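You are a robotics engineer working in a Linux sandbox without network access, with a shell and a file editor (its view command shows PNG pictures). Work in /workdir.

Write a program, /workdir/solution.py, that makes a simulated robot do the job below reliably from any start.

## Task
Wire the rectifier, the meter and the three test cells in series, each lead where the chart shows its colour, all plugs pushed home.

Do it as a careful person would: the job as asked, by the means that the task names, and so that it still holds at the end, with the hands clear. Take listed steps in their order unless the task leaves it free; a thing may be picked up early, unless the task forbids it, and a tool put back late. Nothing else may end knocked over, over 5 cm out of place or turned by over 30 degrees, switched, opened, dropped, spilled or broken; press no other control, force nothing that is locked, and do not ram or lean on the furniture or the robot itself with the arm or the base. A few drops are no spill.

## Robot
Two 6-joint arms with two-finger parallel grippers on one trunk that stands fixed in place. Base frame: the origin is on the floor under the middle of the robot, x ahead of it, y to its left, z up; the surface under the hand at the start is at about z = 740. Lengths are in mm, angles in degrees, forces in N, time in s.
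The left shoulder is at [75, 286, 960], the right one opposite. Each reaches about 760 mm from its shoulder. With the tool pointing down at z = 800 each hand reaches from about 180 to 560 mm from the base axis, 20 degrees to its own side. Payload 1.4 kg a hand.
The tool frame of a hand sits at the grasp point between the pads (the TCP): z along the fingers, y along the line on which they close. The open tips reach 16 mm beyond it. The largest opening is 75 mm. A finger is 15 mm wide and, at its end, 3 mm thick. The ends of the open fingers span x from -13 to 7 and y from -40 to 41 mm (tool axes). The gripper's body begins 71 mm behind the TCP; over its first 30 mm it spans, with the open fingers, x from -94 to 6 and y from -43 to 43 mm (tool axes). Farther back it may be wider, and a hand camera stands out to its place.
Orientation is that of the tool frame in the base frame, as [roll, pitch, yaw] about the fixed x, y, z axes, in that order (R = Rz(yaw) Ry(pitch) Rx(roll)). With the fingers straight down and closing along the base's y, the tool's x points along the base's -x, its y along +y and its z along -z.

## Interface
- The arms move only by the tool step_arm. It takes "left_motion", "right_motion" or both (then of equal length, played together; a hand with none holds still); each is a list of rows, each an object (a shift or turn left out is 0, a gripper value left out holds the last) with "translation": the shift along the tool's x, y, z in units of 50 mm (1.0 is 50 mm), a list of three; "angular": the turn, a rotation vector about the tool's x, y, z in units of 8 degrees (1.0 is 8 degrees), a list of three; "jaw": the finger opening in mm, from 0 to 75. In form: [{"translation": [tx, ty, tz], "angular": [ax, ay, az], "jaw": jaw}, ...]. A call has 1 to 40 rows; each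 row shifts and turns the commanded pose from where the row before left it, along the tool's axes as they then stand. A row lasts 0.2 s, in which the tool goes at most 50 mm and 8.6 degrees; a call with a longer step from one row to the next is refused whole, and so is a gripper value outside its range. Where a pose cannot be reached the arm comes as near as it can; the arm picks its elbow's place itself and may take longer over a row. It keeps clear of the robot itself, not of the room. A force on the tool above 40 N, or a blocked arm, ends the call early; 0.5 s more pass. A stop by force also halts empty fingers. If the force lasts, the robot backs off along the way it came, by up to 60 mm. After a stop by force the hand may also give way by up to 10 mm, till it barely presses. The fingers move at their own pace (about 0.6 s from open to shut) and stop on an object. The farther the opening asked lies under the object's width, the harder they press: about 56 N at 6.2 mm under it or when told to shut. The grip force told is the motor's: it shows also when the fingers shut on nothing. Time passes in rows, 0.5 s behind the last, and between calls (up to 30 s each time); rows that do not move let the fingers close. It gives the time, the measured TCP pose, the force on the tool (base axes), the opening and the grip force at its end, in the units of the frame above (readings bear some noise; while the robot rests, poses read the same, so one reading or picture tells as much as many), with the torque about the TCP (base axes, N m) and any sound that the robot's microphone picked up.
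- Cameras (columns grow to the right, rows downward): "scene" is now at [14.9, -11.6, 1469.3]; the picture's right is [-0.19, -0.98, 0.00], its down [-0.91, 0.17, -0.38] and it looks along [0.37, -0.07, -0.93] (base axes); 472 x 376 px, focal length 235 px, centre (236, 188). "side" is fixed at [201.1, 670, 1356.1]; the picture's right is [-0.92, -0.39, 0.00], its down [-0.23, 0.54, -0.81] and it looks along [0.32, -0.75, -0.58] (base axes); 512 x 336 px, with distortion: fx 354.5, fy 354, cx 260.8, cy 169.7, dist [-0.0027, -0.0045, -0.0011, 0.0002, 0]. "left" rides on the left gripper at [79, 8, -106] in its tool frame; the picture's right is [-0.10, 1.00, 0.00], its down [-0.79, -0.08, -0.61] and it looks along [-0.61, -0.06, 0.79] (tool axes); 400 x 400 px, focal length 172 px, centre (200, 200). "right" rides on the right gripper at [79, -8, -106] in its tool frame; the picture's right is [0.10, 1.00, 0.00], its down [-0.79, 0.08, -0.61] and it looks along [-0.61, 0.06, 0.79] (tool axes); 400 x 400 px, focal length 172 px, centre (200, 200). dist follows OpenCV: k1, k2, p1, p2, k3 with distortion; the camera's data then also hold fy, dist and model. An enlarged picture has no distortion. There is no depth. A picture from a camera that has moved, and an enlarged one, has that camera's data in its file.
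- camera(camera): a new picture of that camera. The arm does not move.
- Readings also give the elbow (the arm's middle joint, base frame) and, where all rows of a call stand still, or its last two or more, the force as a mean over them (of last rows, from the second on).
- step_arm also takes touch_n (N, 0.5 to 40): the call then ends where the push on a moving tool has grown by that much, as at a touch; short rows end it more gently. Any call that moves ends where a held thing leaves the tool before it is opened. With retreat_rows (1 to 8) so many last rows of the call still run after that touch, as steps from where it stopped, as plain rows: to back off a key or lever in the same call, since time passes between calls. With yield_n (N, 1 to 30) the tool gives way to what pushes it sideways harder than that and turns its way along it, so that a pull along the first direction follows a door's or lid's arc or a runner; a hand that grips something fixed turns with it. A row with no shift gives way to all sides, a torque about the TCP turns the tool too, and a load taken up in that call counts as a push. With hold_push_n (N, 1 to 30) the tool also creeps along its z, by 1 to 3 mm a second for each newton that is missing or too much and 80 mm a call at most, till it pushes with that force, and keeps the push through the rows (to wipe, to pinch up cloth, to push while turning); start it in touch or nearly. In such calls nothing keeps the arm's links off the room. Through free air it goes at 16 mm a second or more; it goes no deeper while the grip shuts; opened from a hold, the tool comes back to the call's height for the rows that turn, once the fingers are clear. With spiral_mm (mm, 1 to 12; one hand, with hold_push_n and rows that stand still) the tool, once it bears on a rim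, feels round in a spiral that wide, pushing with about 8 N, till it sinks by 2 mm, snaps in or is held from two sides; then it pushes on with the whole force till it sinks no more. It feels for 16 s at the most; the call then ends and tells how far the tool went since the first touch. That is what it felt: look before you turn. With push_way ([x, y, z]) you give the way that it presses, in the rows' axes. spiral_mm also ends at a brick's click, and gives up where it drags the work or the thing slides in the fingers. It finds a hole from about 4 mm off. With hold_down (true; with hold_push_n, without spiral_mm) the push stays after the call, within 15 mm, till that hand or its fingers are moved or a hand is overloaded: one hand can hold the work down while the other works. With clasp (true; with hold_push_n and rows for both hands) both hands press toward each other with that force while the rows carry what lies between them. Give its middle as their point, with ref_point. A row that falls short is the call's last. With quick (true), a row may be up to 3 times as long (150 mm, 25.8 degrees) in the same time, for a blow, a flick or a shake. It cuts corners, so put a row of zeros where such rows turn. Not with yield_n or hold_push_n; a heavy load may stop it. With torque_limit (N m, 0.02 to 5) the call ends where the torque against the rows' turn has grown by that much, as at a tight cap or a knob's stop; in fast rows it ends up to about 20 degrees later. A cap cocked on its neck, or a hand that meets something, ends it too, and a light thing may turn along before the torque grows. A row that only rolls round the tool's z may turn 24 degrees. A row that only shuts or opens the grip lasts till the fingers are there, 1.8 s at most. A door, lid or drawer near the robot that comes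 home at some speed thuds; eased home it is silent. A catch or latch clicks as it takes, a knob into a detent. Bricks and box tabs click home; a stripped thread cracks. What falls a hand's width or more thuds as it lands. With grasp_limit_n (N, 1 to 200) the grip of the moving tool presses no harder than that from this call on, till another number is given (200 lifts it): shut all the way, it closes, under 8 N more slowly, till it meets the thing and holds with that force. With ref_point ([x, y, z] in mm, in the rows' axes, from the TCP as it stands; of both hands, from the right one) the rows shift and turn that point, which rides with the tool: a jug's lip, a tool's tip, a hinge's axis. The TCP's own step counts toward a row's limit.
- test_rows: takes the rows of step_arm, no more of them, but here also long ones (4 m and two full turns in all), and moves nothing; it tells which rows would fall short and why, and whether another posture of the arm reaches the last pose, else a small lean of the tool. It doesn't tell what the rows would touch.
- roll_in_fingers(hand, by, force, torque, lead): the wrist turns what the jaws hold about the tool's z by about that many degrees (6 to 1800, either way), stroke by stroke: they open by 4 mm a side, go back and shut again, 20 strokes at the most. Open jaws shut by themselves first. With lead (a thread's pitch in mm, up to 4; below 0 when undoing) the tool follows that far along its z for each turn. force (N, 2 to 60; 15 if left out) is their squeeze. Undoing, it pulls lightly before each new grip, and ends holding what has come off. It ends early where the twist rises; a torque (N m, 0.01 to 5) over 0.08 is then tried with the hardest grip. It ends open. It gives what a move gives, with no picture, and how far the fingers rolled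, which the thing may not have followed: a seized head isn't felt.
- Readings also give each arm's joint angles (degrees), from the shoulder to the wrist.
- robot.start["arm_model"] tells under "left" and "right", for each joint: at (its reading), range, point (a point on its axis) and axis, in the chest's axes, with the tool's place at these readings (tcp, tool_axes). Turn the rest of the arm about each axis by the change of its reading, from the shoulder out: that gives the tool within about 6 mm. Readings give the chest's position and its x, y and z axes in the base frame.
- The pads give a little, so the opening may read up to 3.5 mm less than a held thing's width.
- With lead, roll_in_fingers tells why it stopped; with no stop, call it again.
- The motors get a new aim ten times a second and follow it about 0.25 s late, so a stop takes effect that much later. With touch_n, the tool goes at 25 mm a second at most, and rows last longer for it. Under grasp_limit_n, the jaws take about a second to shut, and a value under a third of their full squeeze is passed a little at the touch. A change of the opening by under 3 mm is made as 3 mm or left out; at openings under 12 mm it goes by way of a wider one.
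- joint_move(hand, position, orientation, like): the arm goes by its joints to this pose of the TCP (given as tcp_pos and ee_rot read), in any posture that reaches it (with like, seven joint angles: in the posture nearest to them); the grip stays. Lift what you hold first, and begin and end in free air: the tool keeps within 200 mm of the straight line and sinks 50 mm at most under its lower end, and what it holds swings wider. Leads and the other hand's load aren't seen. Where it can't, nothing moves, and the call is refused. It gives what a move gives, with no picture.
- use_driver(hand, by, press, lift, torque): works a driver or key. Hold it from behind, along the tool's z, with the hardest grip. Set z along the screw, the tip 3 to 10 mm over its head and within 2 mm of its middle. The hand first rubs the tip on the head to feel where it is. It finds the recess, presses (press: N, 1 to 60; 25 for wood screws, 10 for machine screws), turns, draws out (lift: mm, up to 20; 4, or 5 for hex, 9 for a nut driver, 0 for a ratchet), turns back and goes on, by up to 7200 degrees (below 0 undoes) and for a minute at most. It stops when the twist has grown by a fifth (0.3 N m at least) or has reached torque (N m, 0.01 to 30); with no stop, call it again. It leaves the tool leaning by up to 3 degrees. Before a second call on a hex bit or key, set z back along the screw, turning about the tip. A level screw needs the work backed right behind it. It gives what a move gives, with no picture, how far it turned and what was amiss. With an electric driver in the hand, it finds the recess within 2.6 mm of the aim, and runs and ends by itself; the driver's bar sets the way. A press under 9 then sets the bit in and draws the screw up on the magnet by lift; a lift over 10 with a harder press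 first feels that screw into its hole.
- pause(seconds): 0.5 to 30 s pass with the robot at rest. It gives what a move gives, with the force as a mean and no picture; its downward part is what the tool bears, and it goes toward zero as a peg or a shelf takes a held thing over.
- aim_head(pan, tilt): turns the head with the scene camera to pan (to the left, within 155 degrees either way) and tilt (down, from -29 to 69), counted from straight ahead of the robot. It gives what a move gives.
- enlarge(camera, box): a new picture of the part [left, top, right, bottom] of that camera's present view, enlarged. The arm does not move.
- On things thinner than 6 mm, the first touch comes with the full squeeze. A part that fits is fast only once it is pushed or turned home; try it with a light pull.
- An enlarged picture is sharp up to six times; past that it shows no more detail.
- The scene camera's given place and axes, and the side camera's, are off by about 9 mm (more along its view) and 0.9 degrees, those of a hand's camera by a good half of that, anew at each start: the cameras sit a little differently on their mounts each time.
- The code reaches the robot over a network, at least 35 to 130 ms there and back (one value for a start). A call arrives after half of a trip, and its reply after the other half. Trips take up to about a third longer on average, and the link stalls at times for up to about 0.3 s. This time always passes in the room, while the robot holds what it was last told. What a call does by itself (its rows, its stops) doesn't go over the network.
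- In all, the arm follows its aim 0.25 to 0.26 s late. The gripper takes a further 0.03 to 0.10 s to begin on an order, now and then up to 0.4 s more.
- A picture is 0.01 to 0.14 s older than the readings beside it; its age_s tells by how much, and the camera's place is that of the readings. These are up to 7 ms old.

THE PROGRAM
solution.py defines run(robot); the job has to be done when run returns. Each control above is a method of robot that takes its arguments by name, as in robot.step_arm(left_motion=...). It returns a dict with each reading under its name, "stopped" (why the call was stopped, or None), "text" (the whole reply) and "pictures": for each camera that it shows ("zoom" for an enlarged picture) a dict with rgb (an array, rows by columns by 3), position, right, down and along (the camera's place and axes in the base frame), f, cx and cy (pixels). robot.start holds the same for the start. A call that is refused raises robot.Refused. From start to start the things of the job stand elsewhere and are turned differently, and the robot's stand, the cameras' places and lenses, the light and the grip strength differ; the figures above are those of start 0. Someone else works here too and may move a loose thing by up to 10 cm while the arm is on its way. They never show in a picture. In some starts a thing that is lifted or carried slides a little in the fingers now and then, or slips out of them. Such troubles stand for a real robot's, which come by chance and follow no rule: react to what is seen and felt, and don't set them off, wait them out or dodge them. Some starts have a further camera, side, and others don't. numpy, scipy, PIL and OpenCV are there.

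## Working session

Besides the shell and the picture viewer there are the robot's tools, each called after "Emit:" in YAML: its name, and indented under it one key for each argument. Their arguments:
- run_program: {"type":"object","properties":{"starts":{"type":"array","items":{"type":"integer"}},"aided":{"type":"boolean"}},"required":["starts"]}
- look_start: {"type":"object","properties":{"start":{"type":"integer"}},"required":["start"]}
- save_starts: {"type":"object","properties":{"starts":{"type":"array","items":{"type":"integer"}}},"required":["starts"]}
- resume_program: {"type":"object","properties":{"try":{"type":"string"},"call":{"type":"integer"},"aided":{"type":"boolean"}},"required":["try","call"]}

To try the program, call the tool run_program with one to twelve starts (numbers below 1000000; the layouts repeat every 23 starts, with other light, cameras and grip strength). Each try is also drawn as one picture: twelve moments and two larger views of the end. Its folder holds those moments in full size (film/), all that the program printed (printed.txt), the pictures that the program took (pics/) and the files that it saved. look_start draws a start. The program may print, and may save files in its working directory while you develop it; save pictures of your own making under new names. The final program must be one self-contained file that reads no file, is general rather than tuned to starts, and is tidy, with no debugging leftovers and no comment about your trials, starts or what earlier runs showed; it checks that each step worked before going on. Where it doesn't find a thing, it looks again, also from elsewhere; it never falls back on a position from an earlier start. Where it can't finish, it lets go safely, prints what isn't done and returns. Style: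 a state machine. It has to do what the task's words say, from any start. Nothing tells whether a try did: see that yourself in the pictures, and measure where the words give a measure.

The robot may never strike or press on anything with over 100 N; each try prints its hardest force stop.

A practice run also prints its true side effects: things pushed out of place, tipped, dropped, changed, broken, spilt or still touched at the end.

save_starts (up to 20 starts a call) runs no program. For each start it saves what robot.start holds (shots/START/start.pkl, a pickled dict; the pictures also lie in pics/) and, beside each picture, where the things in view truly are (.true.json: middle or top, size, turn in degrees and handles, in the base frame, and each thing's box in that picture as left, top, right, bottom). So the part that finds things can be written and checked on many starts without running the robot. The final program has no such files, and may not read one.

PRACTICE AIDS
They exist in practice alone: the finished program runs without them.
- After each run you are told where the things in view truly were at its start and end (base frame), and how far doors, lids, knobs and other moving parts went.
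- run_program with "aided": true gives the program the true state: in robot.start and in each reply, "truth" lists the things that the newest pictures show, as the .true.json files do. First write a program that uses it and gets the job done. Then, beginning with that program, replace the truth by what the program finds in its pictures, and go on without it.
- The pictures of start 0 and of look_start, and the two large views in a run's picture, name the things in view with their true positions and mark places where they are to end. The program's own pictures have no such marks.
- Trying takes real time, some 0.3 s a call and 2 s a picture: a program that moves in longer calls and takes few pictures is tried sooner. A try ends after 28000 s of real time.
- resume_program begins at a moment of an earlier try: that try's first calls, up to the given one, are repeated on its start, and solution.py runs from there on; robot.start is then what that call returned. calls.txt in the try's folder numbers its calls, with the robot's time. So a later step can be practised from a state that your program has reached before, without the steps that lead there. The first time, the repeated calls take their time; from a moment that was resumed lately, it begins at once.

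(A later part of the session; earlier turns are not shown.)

```bash
cd /workdir && cat src/a_geometry.py && cat build.py && cat ed.py
```

```text
"""Wires the rectifier, the meter and the three test cells in series, as the chart shows.

The head camera finds the sockets, reads the chart and surveys the leads. The hand cameras guide
each grasp and steer each pin into its hole. A plug counts as home once it has snapped in and is
seen in its socket. Lengths are in mm, angles in degrees and forces in N unless noted.
"""
import itertools
from contextlib import suppress
from dataclasses import dataclass, replace
from enum import Enum, auto

import cv2
import numpy as np
from scipy.optimize import least_squares, linear_sum_assignment
from scipy.spatial import ConvexHull
from scipy.spatial.transform import Rotation

UP = np.array([0.0, 0.0, 1.0])
TABLE_Z = 740.0

# The sockets, from left to right: their names, the colour of their discs, their spacing.
SOCKET_NAMES = ("rectifier -", "rectifier +", "meter IN", "meter OUT", "cell A +", "cell A -",
                "cell B +", "cell B -", "cell C +", "cell C -")
SOCKET_DISCS = ("black", "red", "grey", "grey", "red", "black", "red", "black", "red", "black")
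SOCKET_SPACING = np.array([0.0, 70, 175, 235, 345, 405, 485, 545, 625, 685])
ROW_MIDDLE = SOCKET_SPACING[-1] / 2
SOCKET_Z = TABLE_Z + 40
DISC_RADIUS = 9.0
HOLE_RADIUS = 2.2

# A plug, measured back from the tip of its pin, and a short lead's U.
COLOURS = ("red", "yellow", "green", "blue", "black")
BODY_FRONT, BODY_REAR, SLEEVE_END = 16.0, 46.0, 56.0
BODY_MIDDLE = (BODY_FRONT + BODY_REAR) / 2
BODY_RADIUS = 5.9
LYING_HEIGHT = 5.5
PINCH = 33.0  # where it is gripped
HOME_DEPTH = 16.0
LEAD_WIDTH = 82.0
LEAST_SCORE = 0.33

# One finger's outline as the hand camera sees it: tool x, distance from the pad's plane, tool z.
FINGER = np.array([[-35, 0.3, -30], [-12.8, 0, 9.5], [-5.2, 0, 16], [6, 0, 16.3], [6, 3.1, 16.3],
                   [6, 7.2, -8.4], [6, 18.1, -35]])
HAND_LENS = (172.0, np.array([400.0, 400.0]))  # focal length and picture size, in pixels


class Trouble(Exception):
    """A step did not work out."""


# ---------------------------------------------------------------------------------- geometry

def bearing(yaw):
    """The level unit vector at this angle from the base's x."""
    return np.array([np.cos(np.radians(yaw)), np.sin(np.radians(yaw)), 0.0])


def wrapped(angle):
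    return (angle + 180.0) % 360.0 - 180.0


def unit(vectors):
    return vectors / np.linalg.norm(vectors, axis=-1, keepdims=True)


def orthonormal(columns):
    u, _, v = np.linalg.svd(np.array(columns, float).T)
    return u @ v


def tool_axes(yaw, tilt):
    """The tool's axes with the fingers pointing down and leaning by tilt toward yaw."""
    return Rotation.from_euler("ZY", [yaw, -tilt], degrees=True).as_matrix() @ np.diag([-1.0, 1, -1])


@dataclass
class Pose:
    place: np.ndarray
    axes: np.ndarray

    def world(self, points):
        return self.place + np.asarray(points, float) @ self.axes.T

    def local(self, points):
        return (np.asarray(points, float) - self.place) @ self.axes

    def __matmul__(self, inner):
        return Pose(self.world(inner.place), self.axes @ inner.axes)

    def inverse(self):
        return Pose(-self.place @ self.axes, self.axes.T)

    def shifted(self, by):
        return Pose(self.place + by, self.axes)

    def raised_to(self, z):
        return self.shifted(max(0.0, z - self.place[2]) * UP)

    def turn_to(self, other):
        """The rotation vector (radians, own axes) that leads to the other pose."""
        return Rotation.from_matrix(self.axes.T @ other.axes).as_rotvec()

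    @property
    def tilt(self):
        return np.degrees(np.arctan2(-self.axes[2, 0], -self.axes[2, 2]))


@dataclass
class Row:
    """The line of sockets: its left end, the way into the holes, and how it seems to slope."""
    start: np.ndarray
    yaw: float
    slope: float = 0.0

    @property
    def inward(self):
        return bearing(self.yaw)

    @property
    def rightward(self):
        return bearing(self.yaw - 90)

    def point(self, along, depth=0.0, z=None):
        """The point so far to the right of the first socket and so far behind the panels."""
        point = self.start + along * (self.rightward + self.slope * UP) + depth * self.inward
        return point if z is None else np.array([point[0], point[1], z])

    def measure(self, points):
        """The reverse of point: (along, depth)."""
        offset = np.asarray(points, float) - self.start
        return offset @ self.rightward, offset @ self.inward

    def holes(self):
        return np.array([self.point(along) for along in SOCKET_SPACING])

    def frame(self):
        rightward = unit(self.rightward + self.slope * UP)
        return Pose(self.point(ROW_MIDDLE), np.c_[rightward, self.inward, np.cross(rightward, self.inward)])


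@dataclass
class Plug:
    """A plug that lies level."""
    colour: str
    middle: np.ndarray
    yaw: float
    score: float = 0.0

    def point(self, behind_tip):
        return self.middle + (BODY_MIDDLE - behind_tip) * bearing(self.yaw)

    @property
    def frame(self):
        """The plug's own axes (forward, left, up), placed at the tip."""
        return Pose(self.point(0), np.c_[bearing(self.yaw), bearing(self.yaw + 90), UP])

    def overlaps(self, other):
        forward, left, _ = (other.middle - self.middle) @ self.frame.axes
        return abs(forward) < 26 and abs(left) < 9


@dataclass
class Grip:
    """How a plug sits in a hand: its tip in tool axes, and the tool tilt at which it is level."""
    colour: str
    tip: np.ndarray
    tilt: float

    @property
    def frame(self):
        """The plug's own axes (forward, left, up) in the tool's, placed at the tip."""
        return Pose(self.tip, tool_axes(0, self.tilt).T)


def plug_rings():
    """Points round a plug in its own axes: of the eight-sided body, the sleeve and the cord's end."""
    def ring(behind_tip, radius):
        angles = np.radians(22.5 + 45 * np.arange(8))
        return np.c_[np.full(8, -behind_tip), radius * np.cos(angles), radius * np.sin(angles)]
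    return (np.vstack([ring(BODY_FRONT, BODY_RADIUS), ring(BODY_REAR, BODY_RADIUS)]),
            np.vstack([ring(BODY_REAR, 4.1), ring(SLEEVE_END, 3.0)]),
            np.vstack([ring(SLEEVE_END, 3.7), ring(SLEEVE_END + 6, 4.6)]))

import sys,glob,re,base64
def extra(f):
    if f.endswith('.py'): return open(f).read()
    return '\nRESUME=(%d,%r)\n'%(int(f.split('state_')[1][:4]),base64.b64encode(open(f,'rb').read()))
text=''.join(open(f).read() for f in sorted(glob.glob('src/[a-e]_*.py')))
if sys.argv[1:2]==['final']:
    text=''.join(l for l in text.splitlines(True) if not l.rstrip().endswith('# dev'))
    text=re.sub(r'\n{4,}','\n\n\n',text)
else:
    text+=open('dev.py').read()+open('devrun.py').read()+''.join(extra(f) for f in sys.argv[1:])
open('solution.py','w').write(text);compile(text,'s','exec');print(len(text.splitlines()),'lines')
import glob
def sub(old,new,count=1):
    hits=[f for f in glob.glob('src/*.py')+['devrun.py','dev.py'] if old in open(f).read()]
    assert len(hits)==1,(hits,old)
    t=open(hits[0]).read();assert count is None or t.count(old)==count,(t.count(old),old)
    open(hits[0],'w').write(t.replace(old,new))
def between(a,b,new):
    hits=[f for f in glob.glob('src/*.py') if a in open(f).read()]
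    assert len(hits)==1,(hits,a)
    t=open(hits[0]).read();i=t.index(a);j=t.index(b,i+len(a)) if b else len(t)
    open(hits[0],'w').write(t[:i]+new+t[j:])
```

```bash
cd /workdir && cat src/c_motion.py
```

```text
# ---------------------------------------------------------------------------------- the arms

JOINTS = [0, 1, 3, 4, 5, 6]
STIFFNESS = np.array([80, 70, 80, 10.5, 10, 10]) * 1000.0  # N mm per radian
PLAY = np.radians([0.13, 0.29, 0.13, 0.17, 0.19, 0.15])  # how far friction lets each joint trail
OFFSET_SPREAD = np.radians([0.5, 1.2, 0.7, 3.0, 1.5, 2.5])  # how far the joints may be from their readings
PLACE_SPREAD = 2.5  # how far the TCP may be from its reading, in the middle of its range
GRIPPER_BODY = np.array([[-50, 30, -30], [-96, 43, -46], [-96, 43, -101], [6, 43, -101], [6, 43, -65]])
TRAVEL_Z = TABLE_Z + 135


class Chain:
    """One arm's kinematics. Joint angles are in radians."""

    def __init__(self, model, chest):
        self.rest = np.radians(model["at"])[JOINTS]
        self.limits = np.radians(model["range"])[JOINTS]
        self.points = chest.world(model["point"])[JOINTS]
        self.axes = unit(np.array(model["axis"], float)[JOINTS]) @ chest.axes.T
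        self.tool = chest @ Pose(np.array(model["tcp"], float), orthonormal(model["tool_axes"]))

    def forward(self, angles):
        """The tool's pose, and how it shifts and turns with each joint."""
        link, points, axes = Pose(np.zeros(3), np.eye(3)), [], []
        for point, axis, angle in zip(self.points, self.axes, angles - self.rest):
            points.append(link.world(point))
            axes.append(link.axes @ axis)
            turn = cv2.Rodrigues(axis * angle)[0]
            link = link @ Pose(point - turn @ point, turn)
        tool = link @ self.tool
        return tool, np.vstack([np.cross(axes, tool.place - points).T, np.transpose(axes)])

    def pose(self, angles):
        return self.forward(angles)[0]

    def inverse(self, target, angles):
        """The joint angles near the given ones that reach a pose, or None."""
        for _ in range(40):
            tool, jacobian = self.forward(angles)
            error = np.r_[target.place - tool.place, tool.axes @ tool.turn_to(target)]
            step = np.linalg.lstsq(jacobian, error, rcond=None)[0]
            angles = angles + step * min(1.0, 0.35 / (np.abs(step).max() + 1e-12))
            if np.abs(step).max() < 1e-5:
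                return angles
        return None


def rows_between(start, end, pace):
    """Equal rows, of so many mm at most, from one commanded pose to another."""
    turn, shift = start.turn_to(end), start.local(end.place)
    count = int(max(np.linalg.norm(shift) / pace, np.degrees(np.linalg.norm(turn)) / 7)) + 1
    return [{"translation": (shift @ cv2.Rodrigues(turn * k / count)[0] / count / 50).tolist(),
             "angular": (np.degrees(turn) / count / 8).tolist()} for k in range(count)]


class Hand:
    """One arm with its gripper and camera. Poses are true ones: the readings' offsets are taken off."""

    def __init__(self, robot, name):
        self.robot, self.name = robot, name
        self.side = 1 if name == "left" else -1
        start = robot.start
        chest = Pose(np.array(start["chest position"], float), orthonormal(start["chest axes"]))
        self.chain = Chain(start["arm_model"][name], chest)
        self.offsets, self.sag = np.zeros(len(JOINTS)), np.zeros(len(JOINTS))
        self.base_shift, self.camera_shift = np.zeros(3), np.zeros(3)
        self.heard_snap = False
        self.note(start)
        self.aim = self.chain.pose(self.readings)
        self.mount = self.aim.inverse() @ View(start["pictures"][name]).camera
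        self.floor = TABLE_Z + 2
        self.grip = None

    def note(self, reply):
        """Takes over the readings of a reply."""
        axes = Rotation.from_euler("xyz", reply[f"{self.name}_ee_rot"], degrees=True).as_matrix()
        tool = Pose(np.array(reply[f"{self.name}_tcp_pos"], float), axes)
        self.readings = self.chain.inverse(tool, np.radians(reply[f"{self.name}_joint angles"])[JOINTS])
        self.opening = reply[f"{self.name}_gripper_width"]
        self.support = reply[f"{self.name}_ft_force"][2]
        self.heard_snap |= "snap" in reply["text"]

    @property
    def angles(self):
        return self.readings + self.offsets

    @property
    def pose(self):
        return self.chain.pose(self.angles).shifted(self.base_shift)

    @property
    def tip(self):
        return self.pose.world(self.grip.tip)

    def reaches(self, *targets):
        """Whether the arm can take these poses, one after the other."""
        rows, aim = [], self.aim
        for target in targets:
            angles = self.chain.inverse(target.shifted(-self.base_shift), self.chain.rest)
            if angles is None:
                return False
            angles = angles - self.offsets
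            if np.min([angles - self.chain.limits[:, 0], self.chain.limits[:, 1] - angles]) < np.radians(3):
                return False
            ahead = self.chain.pose(angles)
            rows.append({"translation": (aim.local(ahead.place) / 50).tolist(),
                         "angular": (np.degrees(aim.turn_to(ahead)) / 8).tolist()})
            aim = ahead
        text = self.robot.test_rows(**{f"{self.name}_motion": rows})["text"]
        log("  test", self.name, targets[-1].place, text[:200]) if "every row is in reach" not in text else 0  # dev
        return "every row is in reach" in text

    def send(self, rows, aim):
        """Plays the rows that lead to an aim. Gives why they were stopped, if they were."""
        for first in range(0, len(rows), 40):
            reply = self.robot.step_arm(**{f"{self.name}_motion": rows[first:first + 40]})
            self.note(reply)
            dev_reply(self, reply)  # dev
            if reply["stopped"]:
                self.aim = self.chain.pose(self.readings)
                return reply["stopped"]
            if "out of reach" in reply["text"]:
                self.aim = self.chain.pose(self.readings + self.sag)
                raise Trouble(f"the {self.name} arm falls short of its way")
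        self.aim = aim
        return None

    def follow(self, orders, pace, jaw=None):
        """Commands these joint angles, one after the other."""
        aims = [self.aim] + [self.chain.pose(order - self.offsets + self.sag) for order in orders]
        rows = [row for start, end in zip(aims, aims[1:]) for row in rows_between(start, end, pace)]
        if jaw is not None:
            rows[0]["jaw"] = jaw
        return self.send(rows + [{"translation": [0, 0, 0]}], aims[-1])

    def solve(self, target, near):
        angles = self.chain.inverse(target.shifted(-self.base_shift), near)
        if angles is None:
            raise Trouble(f"the {self.name} arm cannot reach {np.round(target.place)}")
        return angles

    def move(self, *targets, jaw=None, pace=35.0, touching=False):
        """Goes through these poses, allowing for friction. Unless touching, the sag is learnt anew."""
        goals = [self.angles]
        for target in targets:
            goals.append(self.solve(target, goals[-1]))
        stopped = self.follow(goals[1:] + PLAY * np.clip(np.diff(goals, axis=0) / np.radians(0.15), -1, 1), pace, jaw)
        log("  move", self.name, target.place, "err", self.pose.place - target.place, np.degrees(self.pose.turn_to(target)), "sag", np.degrees(self.sag), "w", self.opening) if MOVES else 0  # dev
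        if stopped:
            raise Trouble(f"the {self.name} arm {stopped}")
        if not touching:
            self.learn_sag(goals[-1] - self.angles)

    def press(self, target, way, forces):
        """Winds the soft joints up so that, at this pose, the plug's tip exerts one force after another."""
        goal = self.solve(target, self.angles)
        per_newton = np.r_[way, np.cross(target.axes @ self.grip.tip, way)] @ self.chain.forward(goal)[1] / STIFFNESS
        self.follow(goal + np.outer(forces, per_newton), 12.0)

    def learn_sag(self, missed):
        """Small misses are mostly chance and count in part; after a large one the aim is set anew."""
        if np.abs(missed).max() < np.radians(1.5):
            self.sag = self.sag + 0.35 * missed
        else:
            log("  rebase", self.name, np.degrees(missed))  # dev
            self.aim = self.chain.pose(self.readings + self.sag)

    def settle(self, target, within, point=(0, 0, 0)):
        """Moves until this point of the tool is within so much of its target. Gives what is left."""
        for _ in range(5):
            error = np.linalg.norm(self.pose.world(point) - target.world(point))
            if error < within:
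                break
            self.move(target, pace=15.0)
        return np.linalg.norm(self.pose.world(point) - target.world(point))

    def travel(self, target, height=TRAVEL_Z, jaw=None):
        """Goes up to a safe height, across, and down to a pose."""
        self.move(self.pose.raised_to(height), target.raised_to(height), target, jaw=jaw)
        if self.settle(target, 5.0) > 15:
            raise Trouble(f"the {self.name} arm did not get to {np.round(target.place)}")

    def set_jaw(self, opening):
        self.send([{"jaw": opening}, {"jaw": opening}], self.aim)

    def look(self, points=None, box=None):
        """An enlarged view of these points or of this box, with the fingers marked as hidden."""
        if box is None:
            box = zoom_box(self.pose @ self.mount.shifted(self.camera_shift), HAND_LENS, points)
        reply = self.robot.enlarge(camera=self.name, box=box)
        view = View(reply["pictures"]["zoom"])
        self.readings = self.chain.inverse(view.camera @ self.mount.inverse(), self.readings)
        view.tool = self.pose
        view.camera = view.tool @ self.mount.shifted(self.camera_shift)
        for outline in finger_outlines(max(self.opening, 2 * LYING_HEIGHT if self.grip else 0)):
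            view.hide(view.pixel(view.tool.world(outline)), 0.5 * view.focal / 135)
        dev_look(self, reply, view)  # dev
        return view


def hand_hull(opening):
    """The planes that bound the fingers and the gripper's body, in tool axes."""
    return ConvexHull(np.vstack([*finger_outlines(opening), GRIPPER_BODY, GRIPPER_BODY * [1, -1, 1]])).equations


@dataclass
class Sighting:
    """Sockets that a hand camera saw: the joint readings then, and the rays in tool axes."""
    hand: Hand
    readings: np.ndarray
    sockets: np.ndarray
    rays: np.ndarray


def calibrate(hands, sightings, seen_row):
    """Fits the arms' errors and the true row to the sightings. Gives the row and the misses."""
    middles = {hand: Pose(np.array([440.0, 286 * hand.side, TABLE_Z + 60]), tool_axes(0, 0)) for hand in hands}
    postures = {hand: hand.chain.inverse(middles[hand], hand.chain.rest) for hand in hands}

    def apply(x):
        for hand, errors in zip(hands, np.split(x[3:], len(hands))):
            hand.offsets = errors[3:] * OFFSET_SPREAD
            drift = hand.chain.pose(postures[hand] + hand.offsets).place - middles[hand].place
            hand.base_shift = errors[:3] * PLACE_SPREAD - drift
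        return Row(seen_row.start + [15 * x[0], 15 * x[1], 0], seen_row.yaw + 1.5 * x[2])

    def misses(row):
        for seen in sightings:
            hand = seen.hand
            tool = hand.chain.pose(seen.readings + hand.offsets).shifted(hand.base_shift)
            yield np.cross(seen.rays, tool.local(row.holes()[seen.sockets]) - hand.mount.place - hand.camera_shift)

    fit = least_squares(lambda x: np.r_[2 * np.vstack(list(misses(apply(x)))).ravel(), x],
                        np.zeros(3 + (3 + len(JOINTS)) * len(hands)), loss="soft_l1", f_scale=1.5)
    row = apply(fit.x)
    log("calibrate", row.start, row.yaw, *[np.r_[np.degrees(hand.offsets), hand.base_shift] for hand in hands], np.array([np.median(np.linalg.norm(m, axis=1)) for m in misses(row)]))  # dev
    return row, [np.linalg.norm(miss, axis=1) for miss in misses(row)]
```

```bash
cd /workdir && cat src/d_plan.py
```

```text
# ---------------------------------------------------------------------------------- planning

BENCH_ALONG, BENCH_DEPTH = (-235.0, 935.0), (-288.0, -6.0)
PANEL_TOP, JAR_TOP, JAR_DEPTH = TABLE_Z + 100, TABLE_Z + 150, 30.0
WORK_TILT = 38.0
FINGER_DROP = 16.3  # how far the fingers' ends lie below the TCP
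HOVER = 70.0
WALL_ALONG = 835.0  # as far right as hand and wrist may go: a wall stands by the bench
WRIST = np.array([0.0, 0.0, -200.0])
LAY_DEPTH = -65.0  # where a plug's tip is laid down
SHORT_BY = (0.0, 20.0, 45.0)
HANG_Z, TOUCH_Z = TABLE_Z + 330, TABLE_Z + 260  # TCP heights: a short lead hangs free, touches the table


def holding(plug, tilt, skew=0.0):
    """The tool's pose round a level plug."""
    axes = tool_axes(plug.yaw + skew, tilt)
    rise = FINGER_DROP - LYING_HEIGHT
    return Pose(plug.point(PINCH) - axes[:, 2] * rise / np.cos(np.radians(tilt)), axes)


def plug_at(row, along, depth, z=TABLE_Z + LYING_HEIGHT):
    """A plug that points at the panels, with its tip at this place."""
    return Plug("", row.point(along, depth - BODY_MIDDLE, z), row.yaw)


class Bench:
    """What the head camera sees in front of the panels: loose plugs, cords, and plugs in sockets."""

    def __init__(self, views, row, wiring, snapped, reseated, doubted):
        """A plug fills a socket if it has snapped in there and looks deep enough, or has been reseated.

        doubted are the loose plugs that gave trouble.
        """
        self.row = row
        plugged = {socket: plug for colour, sockets in wiring.items() for socket in sockets
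                   if (plug := self.plug_in(views, colour, socket))}
        self.filled = {socket: plug for socket, plug in plugged.items() if socket in snapped
                       and (socket in reseated or row.measure(plug.point(0))[1] > HOME_DEPTH - 3.7)}
        self.standing = {socket: plug for socket, plug in plugged.items() if socket not in self.filled}
        middle = row.point(np.mean(BENCH_ALONG), np.mean(BENCH_DEPTH), TABLE_Z + LYING_HEIGHT)
        self.sheet = sheet = Sheet(views, middle, row.rightward, -row.inward,
                                   (np.ptp(BENCH_ALONG) + 40, np.ptp(BENCH_DEPTH) + 60), 1.0)
        height, width = sheet.clear.shape
        self.along, self.depth = row.measure(sheet.place(np.stack(np.meshgrid(np.arange(width), np.arange(height)), -1)))
        table = ((self.along > BENCH_ALONG[0]) & (self.along < BENCH_ALONG[1])
                 & (self.depth > BENCH_DEPTH[0]) & (self.depth < BENCH_DEPTH[1])).astype(np.uint8)
        for socket in plugged:
            ends = sheet.cell([row.point(SOCKET_SPACING[socket], depth) for depth in (0, HOME_DEPTH - SLEEVE_END)])
            cv2.line(table, *(tuple(np.int32(end)) for end in ends), 0, 18)
        self.cords, self.loose = {}, {}
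        for colour, sockets in wiring.items():
            finder = PlugFinder(sheet, colour, 1.0)
            self.cords[colour] = (finder.stain > 0.3) & (table > 0)
            wanted = len(set(sockets) - set(plugged))
            self.loose[colour] = sorted(finder.search(table) if wanted else [],
                                        key=lambda plug: 0.1 * sum(map(plug.overlaps, doubted)) - plug.score)[:wanted]
        snap("bench", sheet, polys=[p for plugs in self.loose.values() for plug in plugs for p in plug_polys(sheet, plug)])  # dev
        log("bench", "unseen", snapped - set(self.filled), "standing", list(self.standing), *[(p.colour, np.round(row.measure(p.middle)).astype(int).tolist(), round(p.yaw), round(p.score, 2)) for ps in self.loose.values() for p in ps])  # dev
        rims = [(-2.0, z) for z in np.arange(TABLE_Z, PANEL_TOP + 1, 10)] + [(14.0, PANEL_TOP), (JAR_DEPTH, JAR_TOP),
                                                                             (JAR_DEPTH, (PANEL_TOP + JAR_TOP) / 2)]
        self.obstacles = np.array(
            [[*row.point(along, depth, z), 0.0] for along in np.arange(-50, 735, 12.0) for depth, z in rims]
            + [[*row.point(SOCKET_SPACING[socket], depth), BODY_RADIUS] for socket in self.filled
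               for depth in np.arange(HOME_DEPTH - SLEEVE_END, 0, 6)])

    def plug_in(self, views, colour, socket):
        """The plug of this colour that is seen in a socket, or None."""
        guess = plug_at(self.row, SOCKET_SPACING[socket], HOME_DEPTH, SOCKET_Z)
        sheet = Sheet(views, guess.middle, self.row.rightward, -self.row.inward, (70, 110), 0.5)
        plug = PlugFinder(sheet, colour, 1.0).fit(replace(guess, colour=colour), 11, 0, pull=0.004)
        along, depth = self.row.measure(plug.point(0))
        log(" seat", socket, plug.score, along - SOCKET_SPACING[socket], depth) if plug.score > 0.2 else 0  # dev
        return plug if plug.score > LEAST_SCORE and abs(along - SOCKET_SPACING[socket]) < 6 else None

    def hangs(self, colour):
        """Whether the cord between a lead's loose plugs runs off the table."""
        ends = [self.row.measure(plug.middle)[0] for plug in self.loose[colour]]
        between = (self.along[0] > min(ends) + 30) & (self.along[0] < max(ends) - 30)
        log(" on table", self.cords[colour].any(axis=0)[between].mean())  # dev
        return between.any() and self.cords[colour].any(axis=0)[between].mean() < 0.5

    def lying_on(self, colour):
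        """The leads that lie across a loose short one: between its pieces, or where it leaves the table."""
        vivid = np.ptp(self.sheet.rgb, axis=2) * self.cords[colour]
        if len(self.loose[colour]) < 2 or not vivid.any():
            return []
        _, pieces = cv2.connectedComponents(np.uint8(vivid > 0.55 * np.median(vivid[vivid > 0])))
        large = np.flatnonzero(np.bincount(pieces.ravel())[1:] > 60) + 1
        near = sum(cv2.dilate(np.uint8(pieces == piece), disc(8)) for piece in large)
        gaps = near > np.where(self.depth < BENCH_DEPTH[0] + 12, 0, 1)
        shares = {other: (cords & gaps).sum() for other, cords in self.cords.items() if other != colour}
        log(" lying on", colour, len(large), shares) if len(large) > 1 else 0  # dev
        return [other for other, share in shares.items() if share > 8]

    def bend(self, plug):
        """How far to the right of a loose plug its cord lies, where it is farthest behind it."""
        cord = plug.frame.local(self.sheet.place(np.argwhere(self.cords[plug.colour])[:, ::-1]))
        forward, left, _ = cord[np.linalg.norm(cord, axis=1) < 220].T
        return -np.mean(left[forward <= np.percentile(forward, 12)]) if len(left) else 0.0

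    def covered(self, colours, left, right, depth=-200.0):
        """The area that these leads cover in front of a stretch of the row."""
        strip = (self.along > left) & (self.along < right) & (self.depth > depth)
        return sum(int((self.cords[colour] & strip).sum()) for colour in colours)

    def cords_by(self, plug, behinds, lefts):
        """Whether there is a cord at each of these places beside a plug: on its left, and on its right."""
        points = plug.frame.world([[[-behind, side * left, -3.0] for behind in behinds for left in lefts]
                                   for side in (1, -1)])
        cells = np.clip(np.round(self.sheet.cell(points)).astype(int), 0, np.array(self.along.shape[::-1]) - 1)
        return sum(cords[cells[..., 1], cells[..., 0]] for cords in self.cords.values()) > 0

    def clutter(self, plug, opening):
        """How much lies where the fingers' ends would close, or across the plug, from 0 to 1.5."""
        under_fingers = self.cords_by(plug, np.arange(PINCH - 10, PINCH + 10, 2), np.arange(9.5, opening / 2 + 5))
        across = self.cords_by(plug, np.arange(-8, BODY_REAR), [10.0, 13.0]).sum(axis=1) > 4
        return under_fingers.mean() + 0.5 * across.all()

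    def clearance(self, pose, hull):
        """How far the hand keeps from the devices and the seated plugs, coming down to a pose."""
        return min(((pose.shifted(rise * UP).local(self.obstacles[:, :3]) @ hull[:, :3].T + hull[:, 3]).max(axis=1)
                    - self.obstacles[:, 3]).min() for rise in (0, 15, 30))


@dataclass
class Move:
    """A hand takes a plug to a socket or, if there is none, lays it down so far along the row."""
    hand: Hand
    plug: Plug
    along: float
    socket: int = None
    rest_to: int = 0  # 1 or -1: the lead is lifted whole, and laid out to the right or to the left
    cost: float = 0.0
    short_by: float = 0.0  # how much nearer to the robot it is laid out, to stay in reach
    tilt: float = WORK_TILT
    skew: float = 0.0
    opening: float = 30.0
    source: int = None  # the socket in which the plug stands, if it does


class Planner:
    """Chooses the next moves.

    The long lead will lie across the short ones, so it goes last, unless it could be sent to the
    floor: where it hangs over the table's edge, or lies on a lead that has to be lifted. Both of
    its ends are gripped before one is moved.
    """

    GRASPS = [(tilt, skew) for tilt in (WORK_TILT, 34.0, 42.0, 20.0, 0.0) for skew in (0, 12, -12, 24, -24, 40, -40)]

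    def __init__(self, hands, row, wiring):
        self.hands, self.row, self.wiring = hands, row, wiring
        self.long = max(wiring, key=lambda colour: np.ptp(SOCKET_SPACING[list(wiring[colour])]))
        self.hulls = {opening: hand_hull(opening) for opening in (30.0, 21.0)}
        self.failures = []
        self.tested = {}

    def choose(self, bench, stuck):
        """The moves to make together: one, or one for each end of the long lead. Empty if there is none.

        stuck says that the last look showed no move, so that rougher ones are called for.
        """
        self.bench = bench
        if bench.standing:
            return self.socket_moves(bench.standing, unplug=False)
        missing = {colour: [k for k in sockets if k not in bench.filled] for colour, sockets in self.wiring.items()}
        long = missing.pop(self.long)
        begun = {colour: sockets[0] for colour, sockets in missing.items() if len(sockets) == 1}
        fresh = {colour: bench.lying_on(colour) for colour, sockets in missing.items() if len(sockets) == 2}
        at_risk = len(bench.loose[self.long]) == 2 and (bench.hangs(self.long) or self.long in sum(fresh.values(), []))
        long_now = len(long) == 1 or at_risk or not (begun or fresh)
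        moves = long_now and self.long_moves(long) or self.short_moves(begun, fresh)
        if stuck and not moves:
            moves = self.rescue_moves(begun, fresh) or self.long_moves(long)
        return moves

    def short_moves(self, begun, fresh):
        """Finishes a lead, or begins one whose place is free, or clears a lead out of another's way.

        begun gives the free socket of each half-plugged lead, fresh what lies on each loose one.
        """
        blockers = {colour: {other for other in fresh if other != colour and (
            other in fresh[colour] or self.bench.covered([other], *self.stretch(colour)) > 60)} for colour in fresh}
        for goals in ([goal for colour, socket in begun.items() for goal in self.last_goals(colour, socket)],
                      [goal for colour in fresh if not blockers[colour] for end in self.ends(colour)
                       for goal in self.first_goals(*end)],
                      [goal for colour in fresh if any(colour in others for others in blockers.values())
                       for goal in self.parking_goals(colour)],
                      [goal for colour in fresh for end in self.ends(colour) for goal in self.first_goals(*end)]):
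            move = self.cheapest(replace(goal, cost=goal.cost + 15 * bool(fresh.get(goal.plug.colour))) for goal in goals)
            if move:
                return [move]
        return []

    def rescue_moves(self, begun, fresh):
        """Lifts a lead that has an end out of sight or reach by its other end, and lays it out afresh."""
        ends = [(plug, 1 if self.bench.bend(plug) > 0 else -1) for colour in fresh for plug in self.bench.loose[colour]]
        move = self.cheapest(goal for plug, rest_to in ends for goal in self.first_goals(plug, rest_to) if goal.socket is None)
        seated = {socket: plug for socket, plug in self.bench.filled.items() if plug.colour in begun}
        return [move] if move else self.socket_moves(seated, unplug=True)

    def socket_moves(self, plugs, unplug):
        """Takes one of these plugs that stand in sockets, to push it home or to pull it out."""
        for (socket, plug), short_by in itertools.product(plugs.items(), SHORT_BY):
            for hand in self.hands if plug.middle[1] > 0 else self.hands[::-1]:
                move = Move(hand, plug, SOCKET_SPACING[socket], socket, source=socket)
                if unplug:
                    rest_to = 1 if socket == self.wiring[plug.colour][0] else -1
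                    move = replace(move, socket=None, rest_to=rest_to, short_by=short_by)
                if self.reachable(hand, holding(plug, move.tilt), *self.route(move)):
                    log("plan", hand.name, plug.colour, "from", socket, "->", move.along, move.socket, "rest", move.rest_to)  # dev
                    return [move]
        return []

    def long_moves(self, sockets):
        ends = sorted(self.bench.loose[self.long], key=lambda plug: -plug.middle[1])
        if not sockets or len(ends) < len(sockets):
            return []
        hands = [[hand] for hand in self.hands] if len(sockets) == 2 else [self.hands]
        moves = [self.cheapest(self.goals_for(plug, socket, 0, choice)) for plug, socket, choice in zip(ends, sockets, hands)]
        return moves if all(moves) else []

    def stretch(self, colour):
        left, right = SOCKET_SPACING[list(self.wiring[colour])]
        return left - 22, right + 22

    def ends(self, colour):
        """A loose lead's plugs, each with the side (1 for right) on which its U curves away."""
        plugs = sorted(self.bench.loose[colour], key=self.bench.bend)
        return list(zip(plugs, (-1, 1))) if len(plugs) == 2 else []

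    def crowding(self, colour, along, rest_to):
        """The cost of laying a lead out over the others."""
        left, right = sorted([along - 25 * rest_to, along + (LEAD_WIDTH + 25) * rest_to])
        short = [other for other in self.wiring if other not in (colour, self.long)]
        return (self.bench.covered([self.long], left, right) / 100 + self.bench.covered(short, left, right, -250) / 50
                if rest_to else 0.0)

    def goals_for(self, plug, socket, rest_to, hands):
        """Ways to get a plug to a socket: straight there, or laid down on the way."""
        along = SOCKET_SPACING[socket]
        between = self.row.measure(np.zeros(3))[0] - rest_to * LEAD_WIDTH / 2
        places = [(along, socket, 0), (along, None, 12)] + [(between + side, None, 24) for side in (0, 40, -40) if rest_to]
        for place, into, cost in places:
            cost += self.crowding(plug.colour, place, rest_to)
            for hand, short_by in itertools.product(hands, SHORT_BY if rest_to else (0,)):
                yield Move(hand, plug, place, into, rest_to, cost + short_by / 5, short_by)

    def first_goals(self, plug, rest_to):
        return self.goals_for(plug, self.wiring[plug.colour][rest_to < 0], rest_to, self.hands)

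    def last_goals(self, colour, socket):
        return [goal for plug in self.bench.loose[colour] for goal in self.goals_for(plug, socket, 0, self.hands)]

    def parking_goals(self, colour):
        """Places for a lead that is in the way: free, and clear of the other short leads' sockets."""
        others = [other for other in self.wiring if other not in (colour, self.long)]
        aim = np.mean(self.stretch(colour))
        for left in np.arange(BENCH_ALONG[0] + 45, BENCH_ALONG[1] - 45 - LEAD_WIDTH, 25):
            low, high = left - 30, left + LEAD_WIDTH + 30
            if (all(high < first or low > last for first, last in map(self.stretch, others))
                    and self.bench.covered(others, low, high, -250) < 60):
                cost = self.crowding(colour, left, 1) + abs(left - aim) / 100
                for (plug, rest_to), hand in itertools.product(self.ends(colour), self.hands):
                    yield Move(hand, plug, left + LEAD_WIDTH * (rest_to < 0), None, rest_to, cost)

    def cheapest(self, goals):
        """Of all the grasps for these goals, the best one that the arm can carry out."""
        moves, costs = [], {}
        for goal, (tilt, skew) in itertools.product(goals, self.GRASPS):
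            if goal.socket is not None and tilt < WORK_TILT - 5:
                continue
            key = (id(goal.plug), goal.hand, tilt, skew)
            if key not in costs:
                costs[key] = min(self.grasp_cost(goal.hand, goal.plug, tilt, skew, opening) for opening in self.hulls)
            cost, opening = costs[key]
            if cost < np.inf:
                stretching = sum(max(0.0, 40 - goal.hand.side * place[1]) / 30
                                 for place in (goal.plug.middle, self.row.point(goal.along)))
                moves.append(replace(goal, cost=goal.cost + cost + stretching, tilt=tilt, skew=skew, opening=opening))
        for move in sorted(moves, key=lambda move: move.cost):
            grasp = holding(move.plug, move.tilt, move.skew)
            around = [grasp.shifted(sway * unit(grasp.place - move.hand.chain.points[0]) - 6 * UP) for sway in (-9, 9)]
            if (self.reachable(move.hand, *self.route(move))
                    and self.reachable(move.hand, grasp.raised_to(TRAVEL_Z + 10), grasp.shifted(35 * UP), *around)):
                log("plan", move.hand.name, move.plug.colour, np.round(self.row.measure(move.plug.middle)), round(move.plug.yaw), "->", move.along, move.socket, "rest", move.rest_to, move.short_by, "cost", move.cost, "tilt", move.tilt, "skew", move.skew, "jaw", move.opening)  # dev
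                return move
        return None

    def grasp_cost(self, hand, plug, tilt, skew, opening):
        clearance = self.bench.clearance(holding(plug, tilt, skew), self.hulls[opening])
        if clearance < 0 or hand.side * plug.middle[1] < -130:
            return np.inf, opening
        failed = sum(4 + 4 * (move.hand is hand) + 3 * (move.tilt == tilt) + (move.skew == skew)
                     for move in self.failures if np.linalg.norm(move.plug.middle - plug.middle) < 15)
        return (abs(tilt - WORK_TILT) / 5 + (skew / 16) ** 2 + (30 - opening) / 9 + max(0.0, 8 - clearance)
                + 25 * self.bench.clutter(plug, opening) + failed), opening

    def route(self, move):
        """The poses that a move has to reach once it holds its plug."""
        goal = (plug_at(self.row, move.along, LAY_DEPTH) if move.socket is None
                else plug_at(self.row, move.along, HOME_DEPTH + 12, SOCKET_Z))
        end = holding(goal, move.tilt)
        if not move.rest_to:
            return [end]
        return [lifting(self.row, holding(move.plug, move.tilt), end.axes), *laying_out(self.row, move, end.axes), end]

    def reachable(self, hand, *poses):
        key = (hand, *(np.round(np.r_[pose.place, 100 * pose.axes.ravel()]).tobytes() for pose in poses))
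        if key not in self.tested:
            farthest = self.row.measure([pose.world([np.zeros(3), WRIST]) for pose in poses])[0].max()
            self.tested[key] = farthest < WALL_ALONG and hand.reaches(*poses)
        return self.tested[key]


def lifting(row, grasp, axes):
    """The pose above a grasp at which a short lead hangs free."""
    return Pose(row.point(row.measure(grasp.place)[0], -105, HANG_Z), axes)


def laying_out(row, move, axes):
    """The poses that lower a hanging lead so that it takes its U shape again before the sockets."""
    inner = move.along + move.rest_to * 47
    return [Pose(row.point(inner, -25 - 2 * move.short_by, HANG_Z), axes),
            Pose(row.point(inner, -25 - move.short_by, TOUCH_Z), axes),
            Pose(row.point(move.along, -115 - move.short_by / 2, TABLE_Z + 62), axes)]
```

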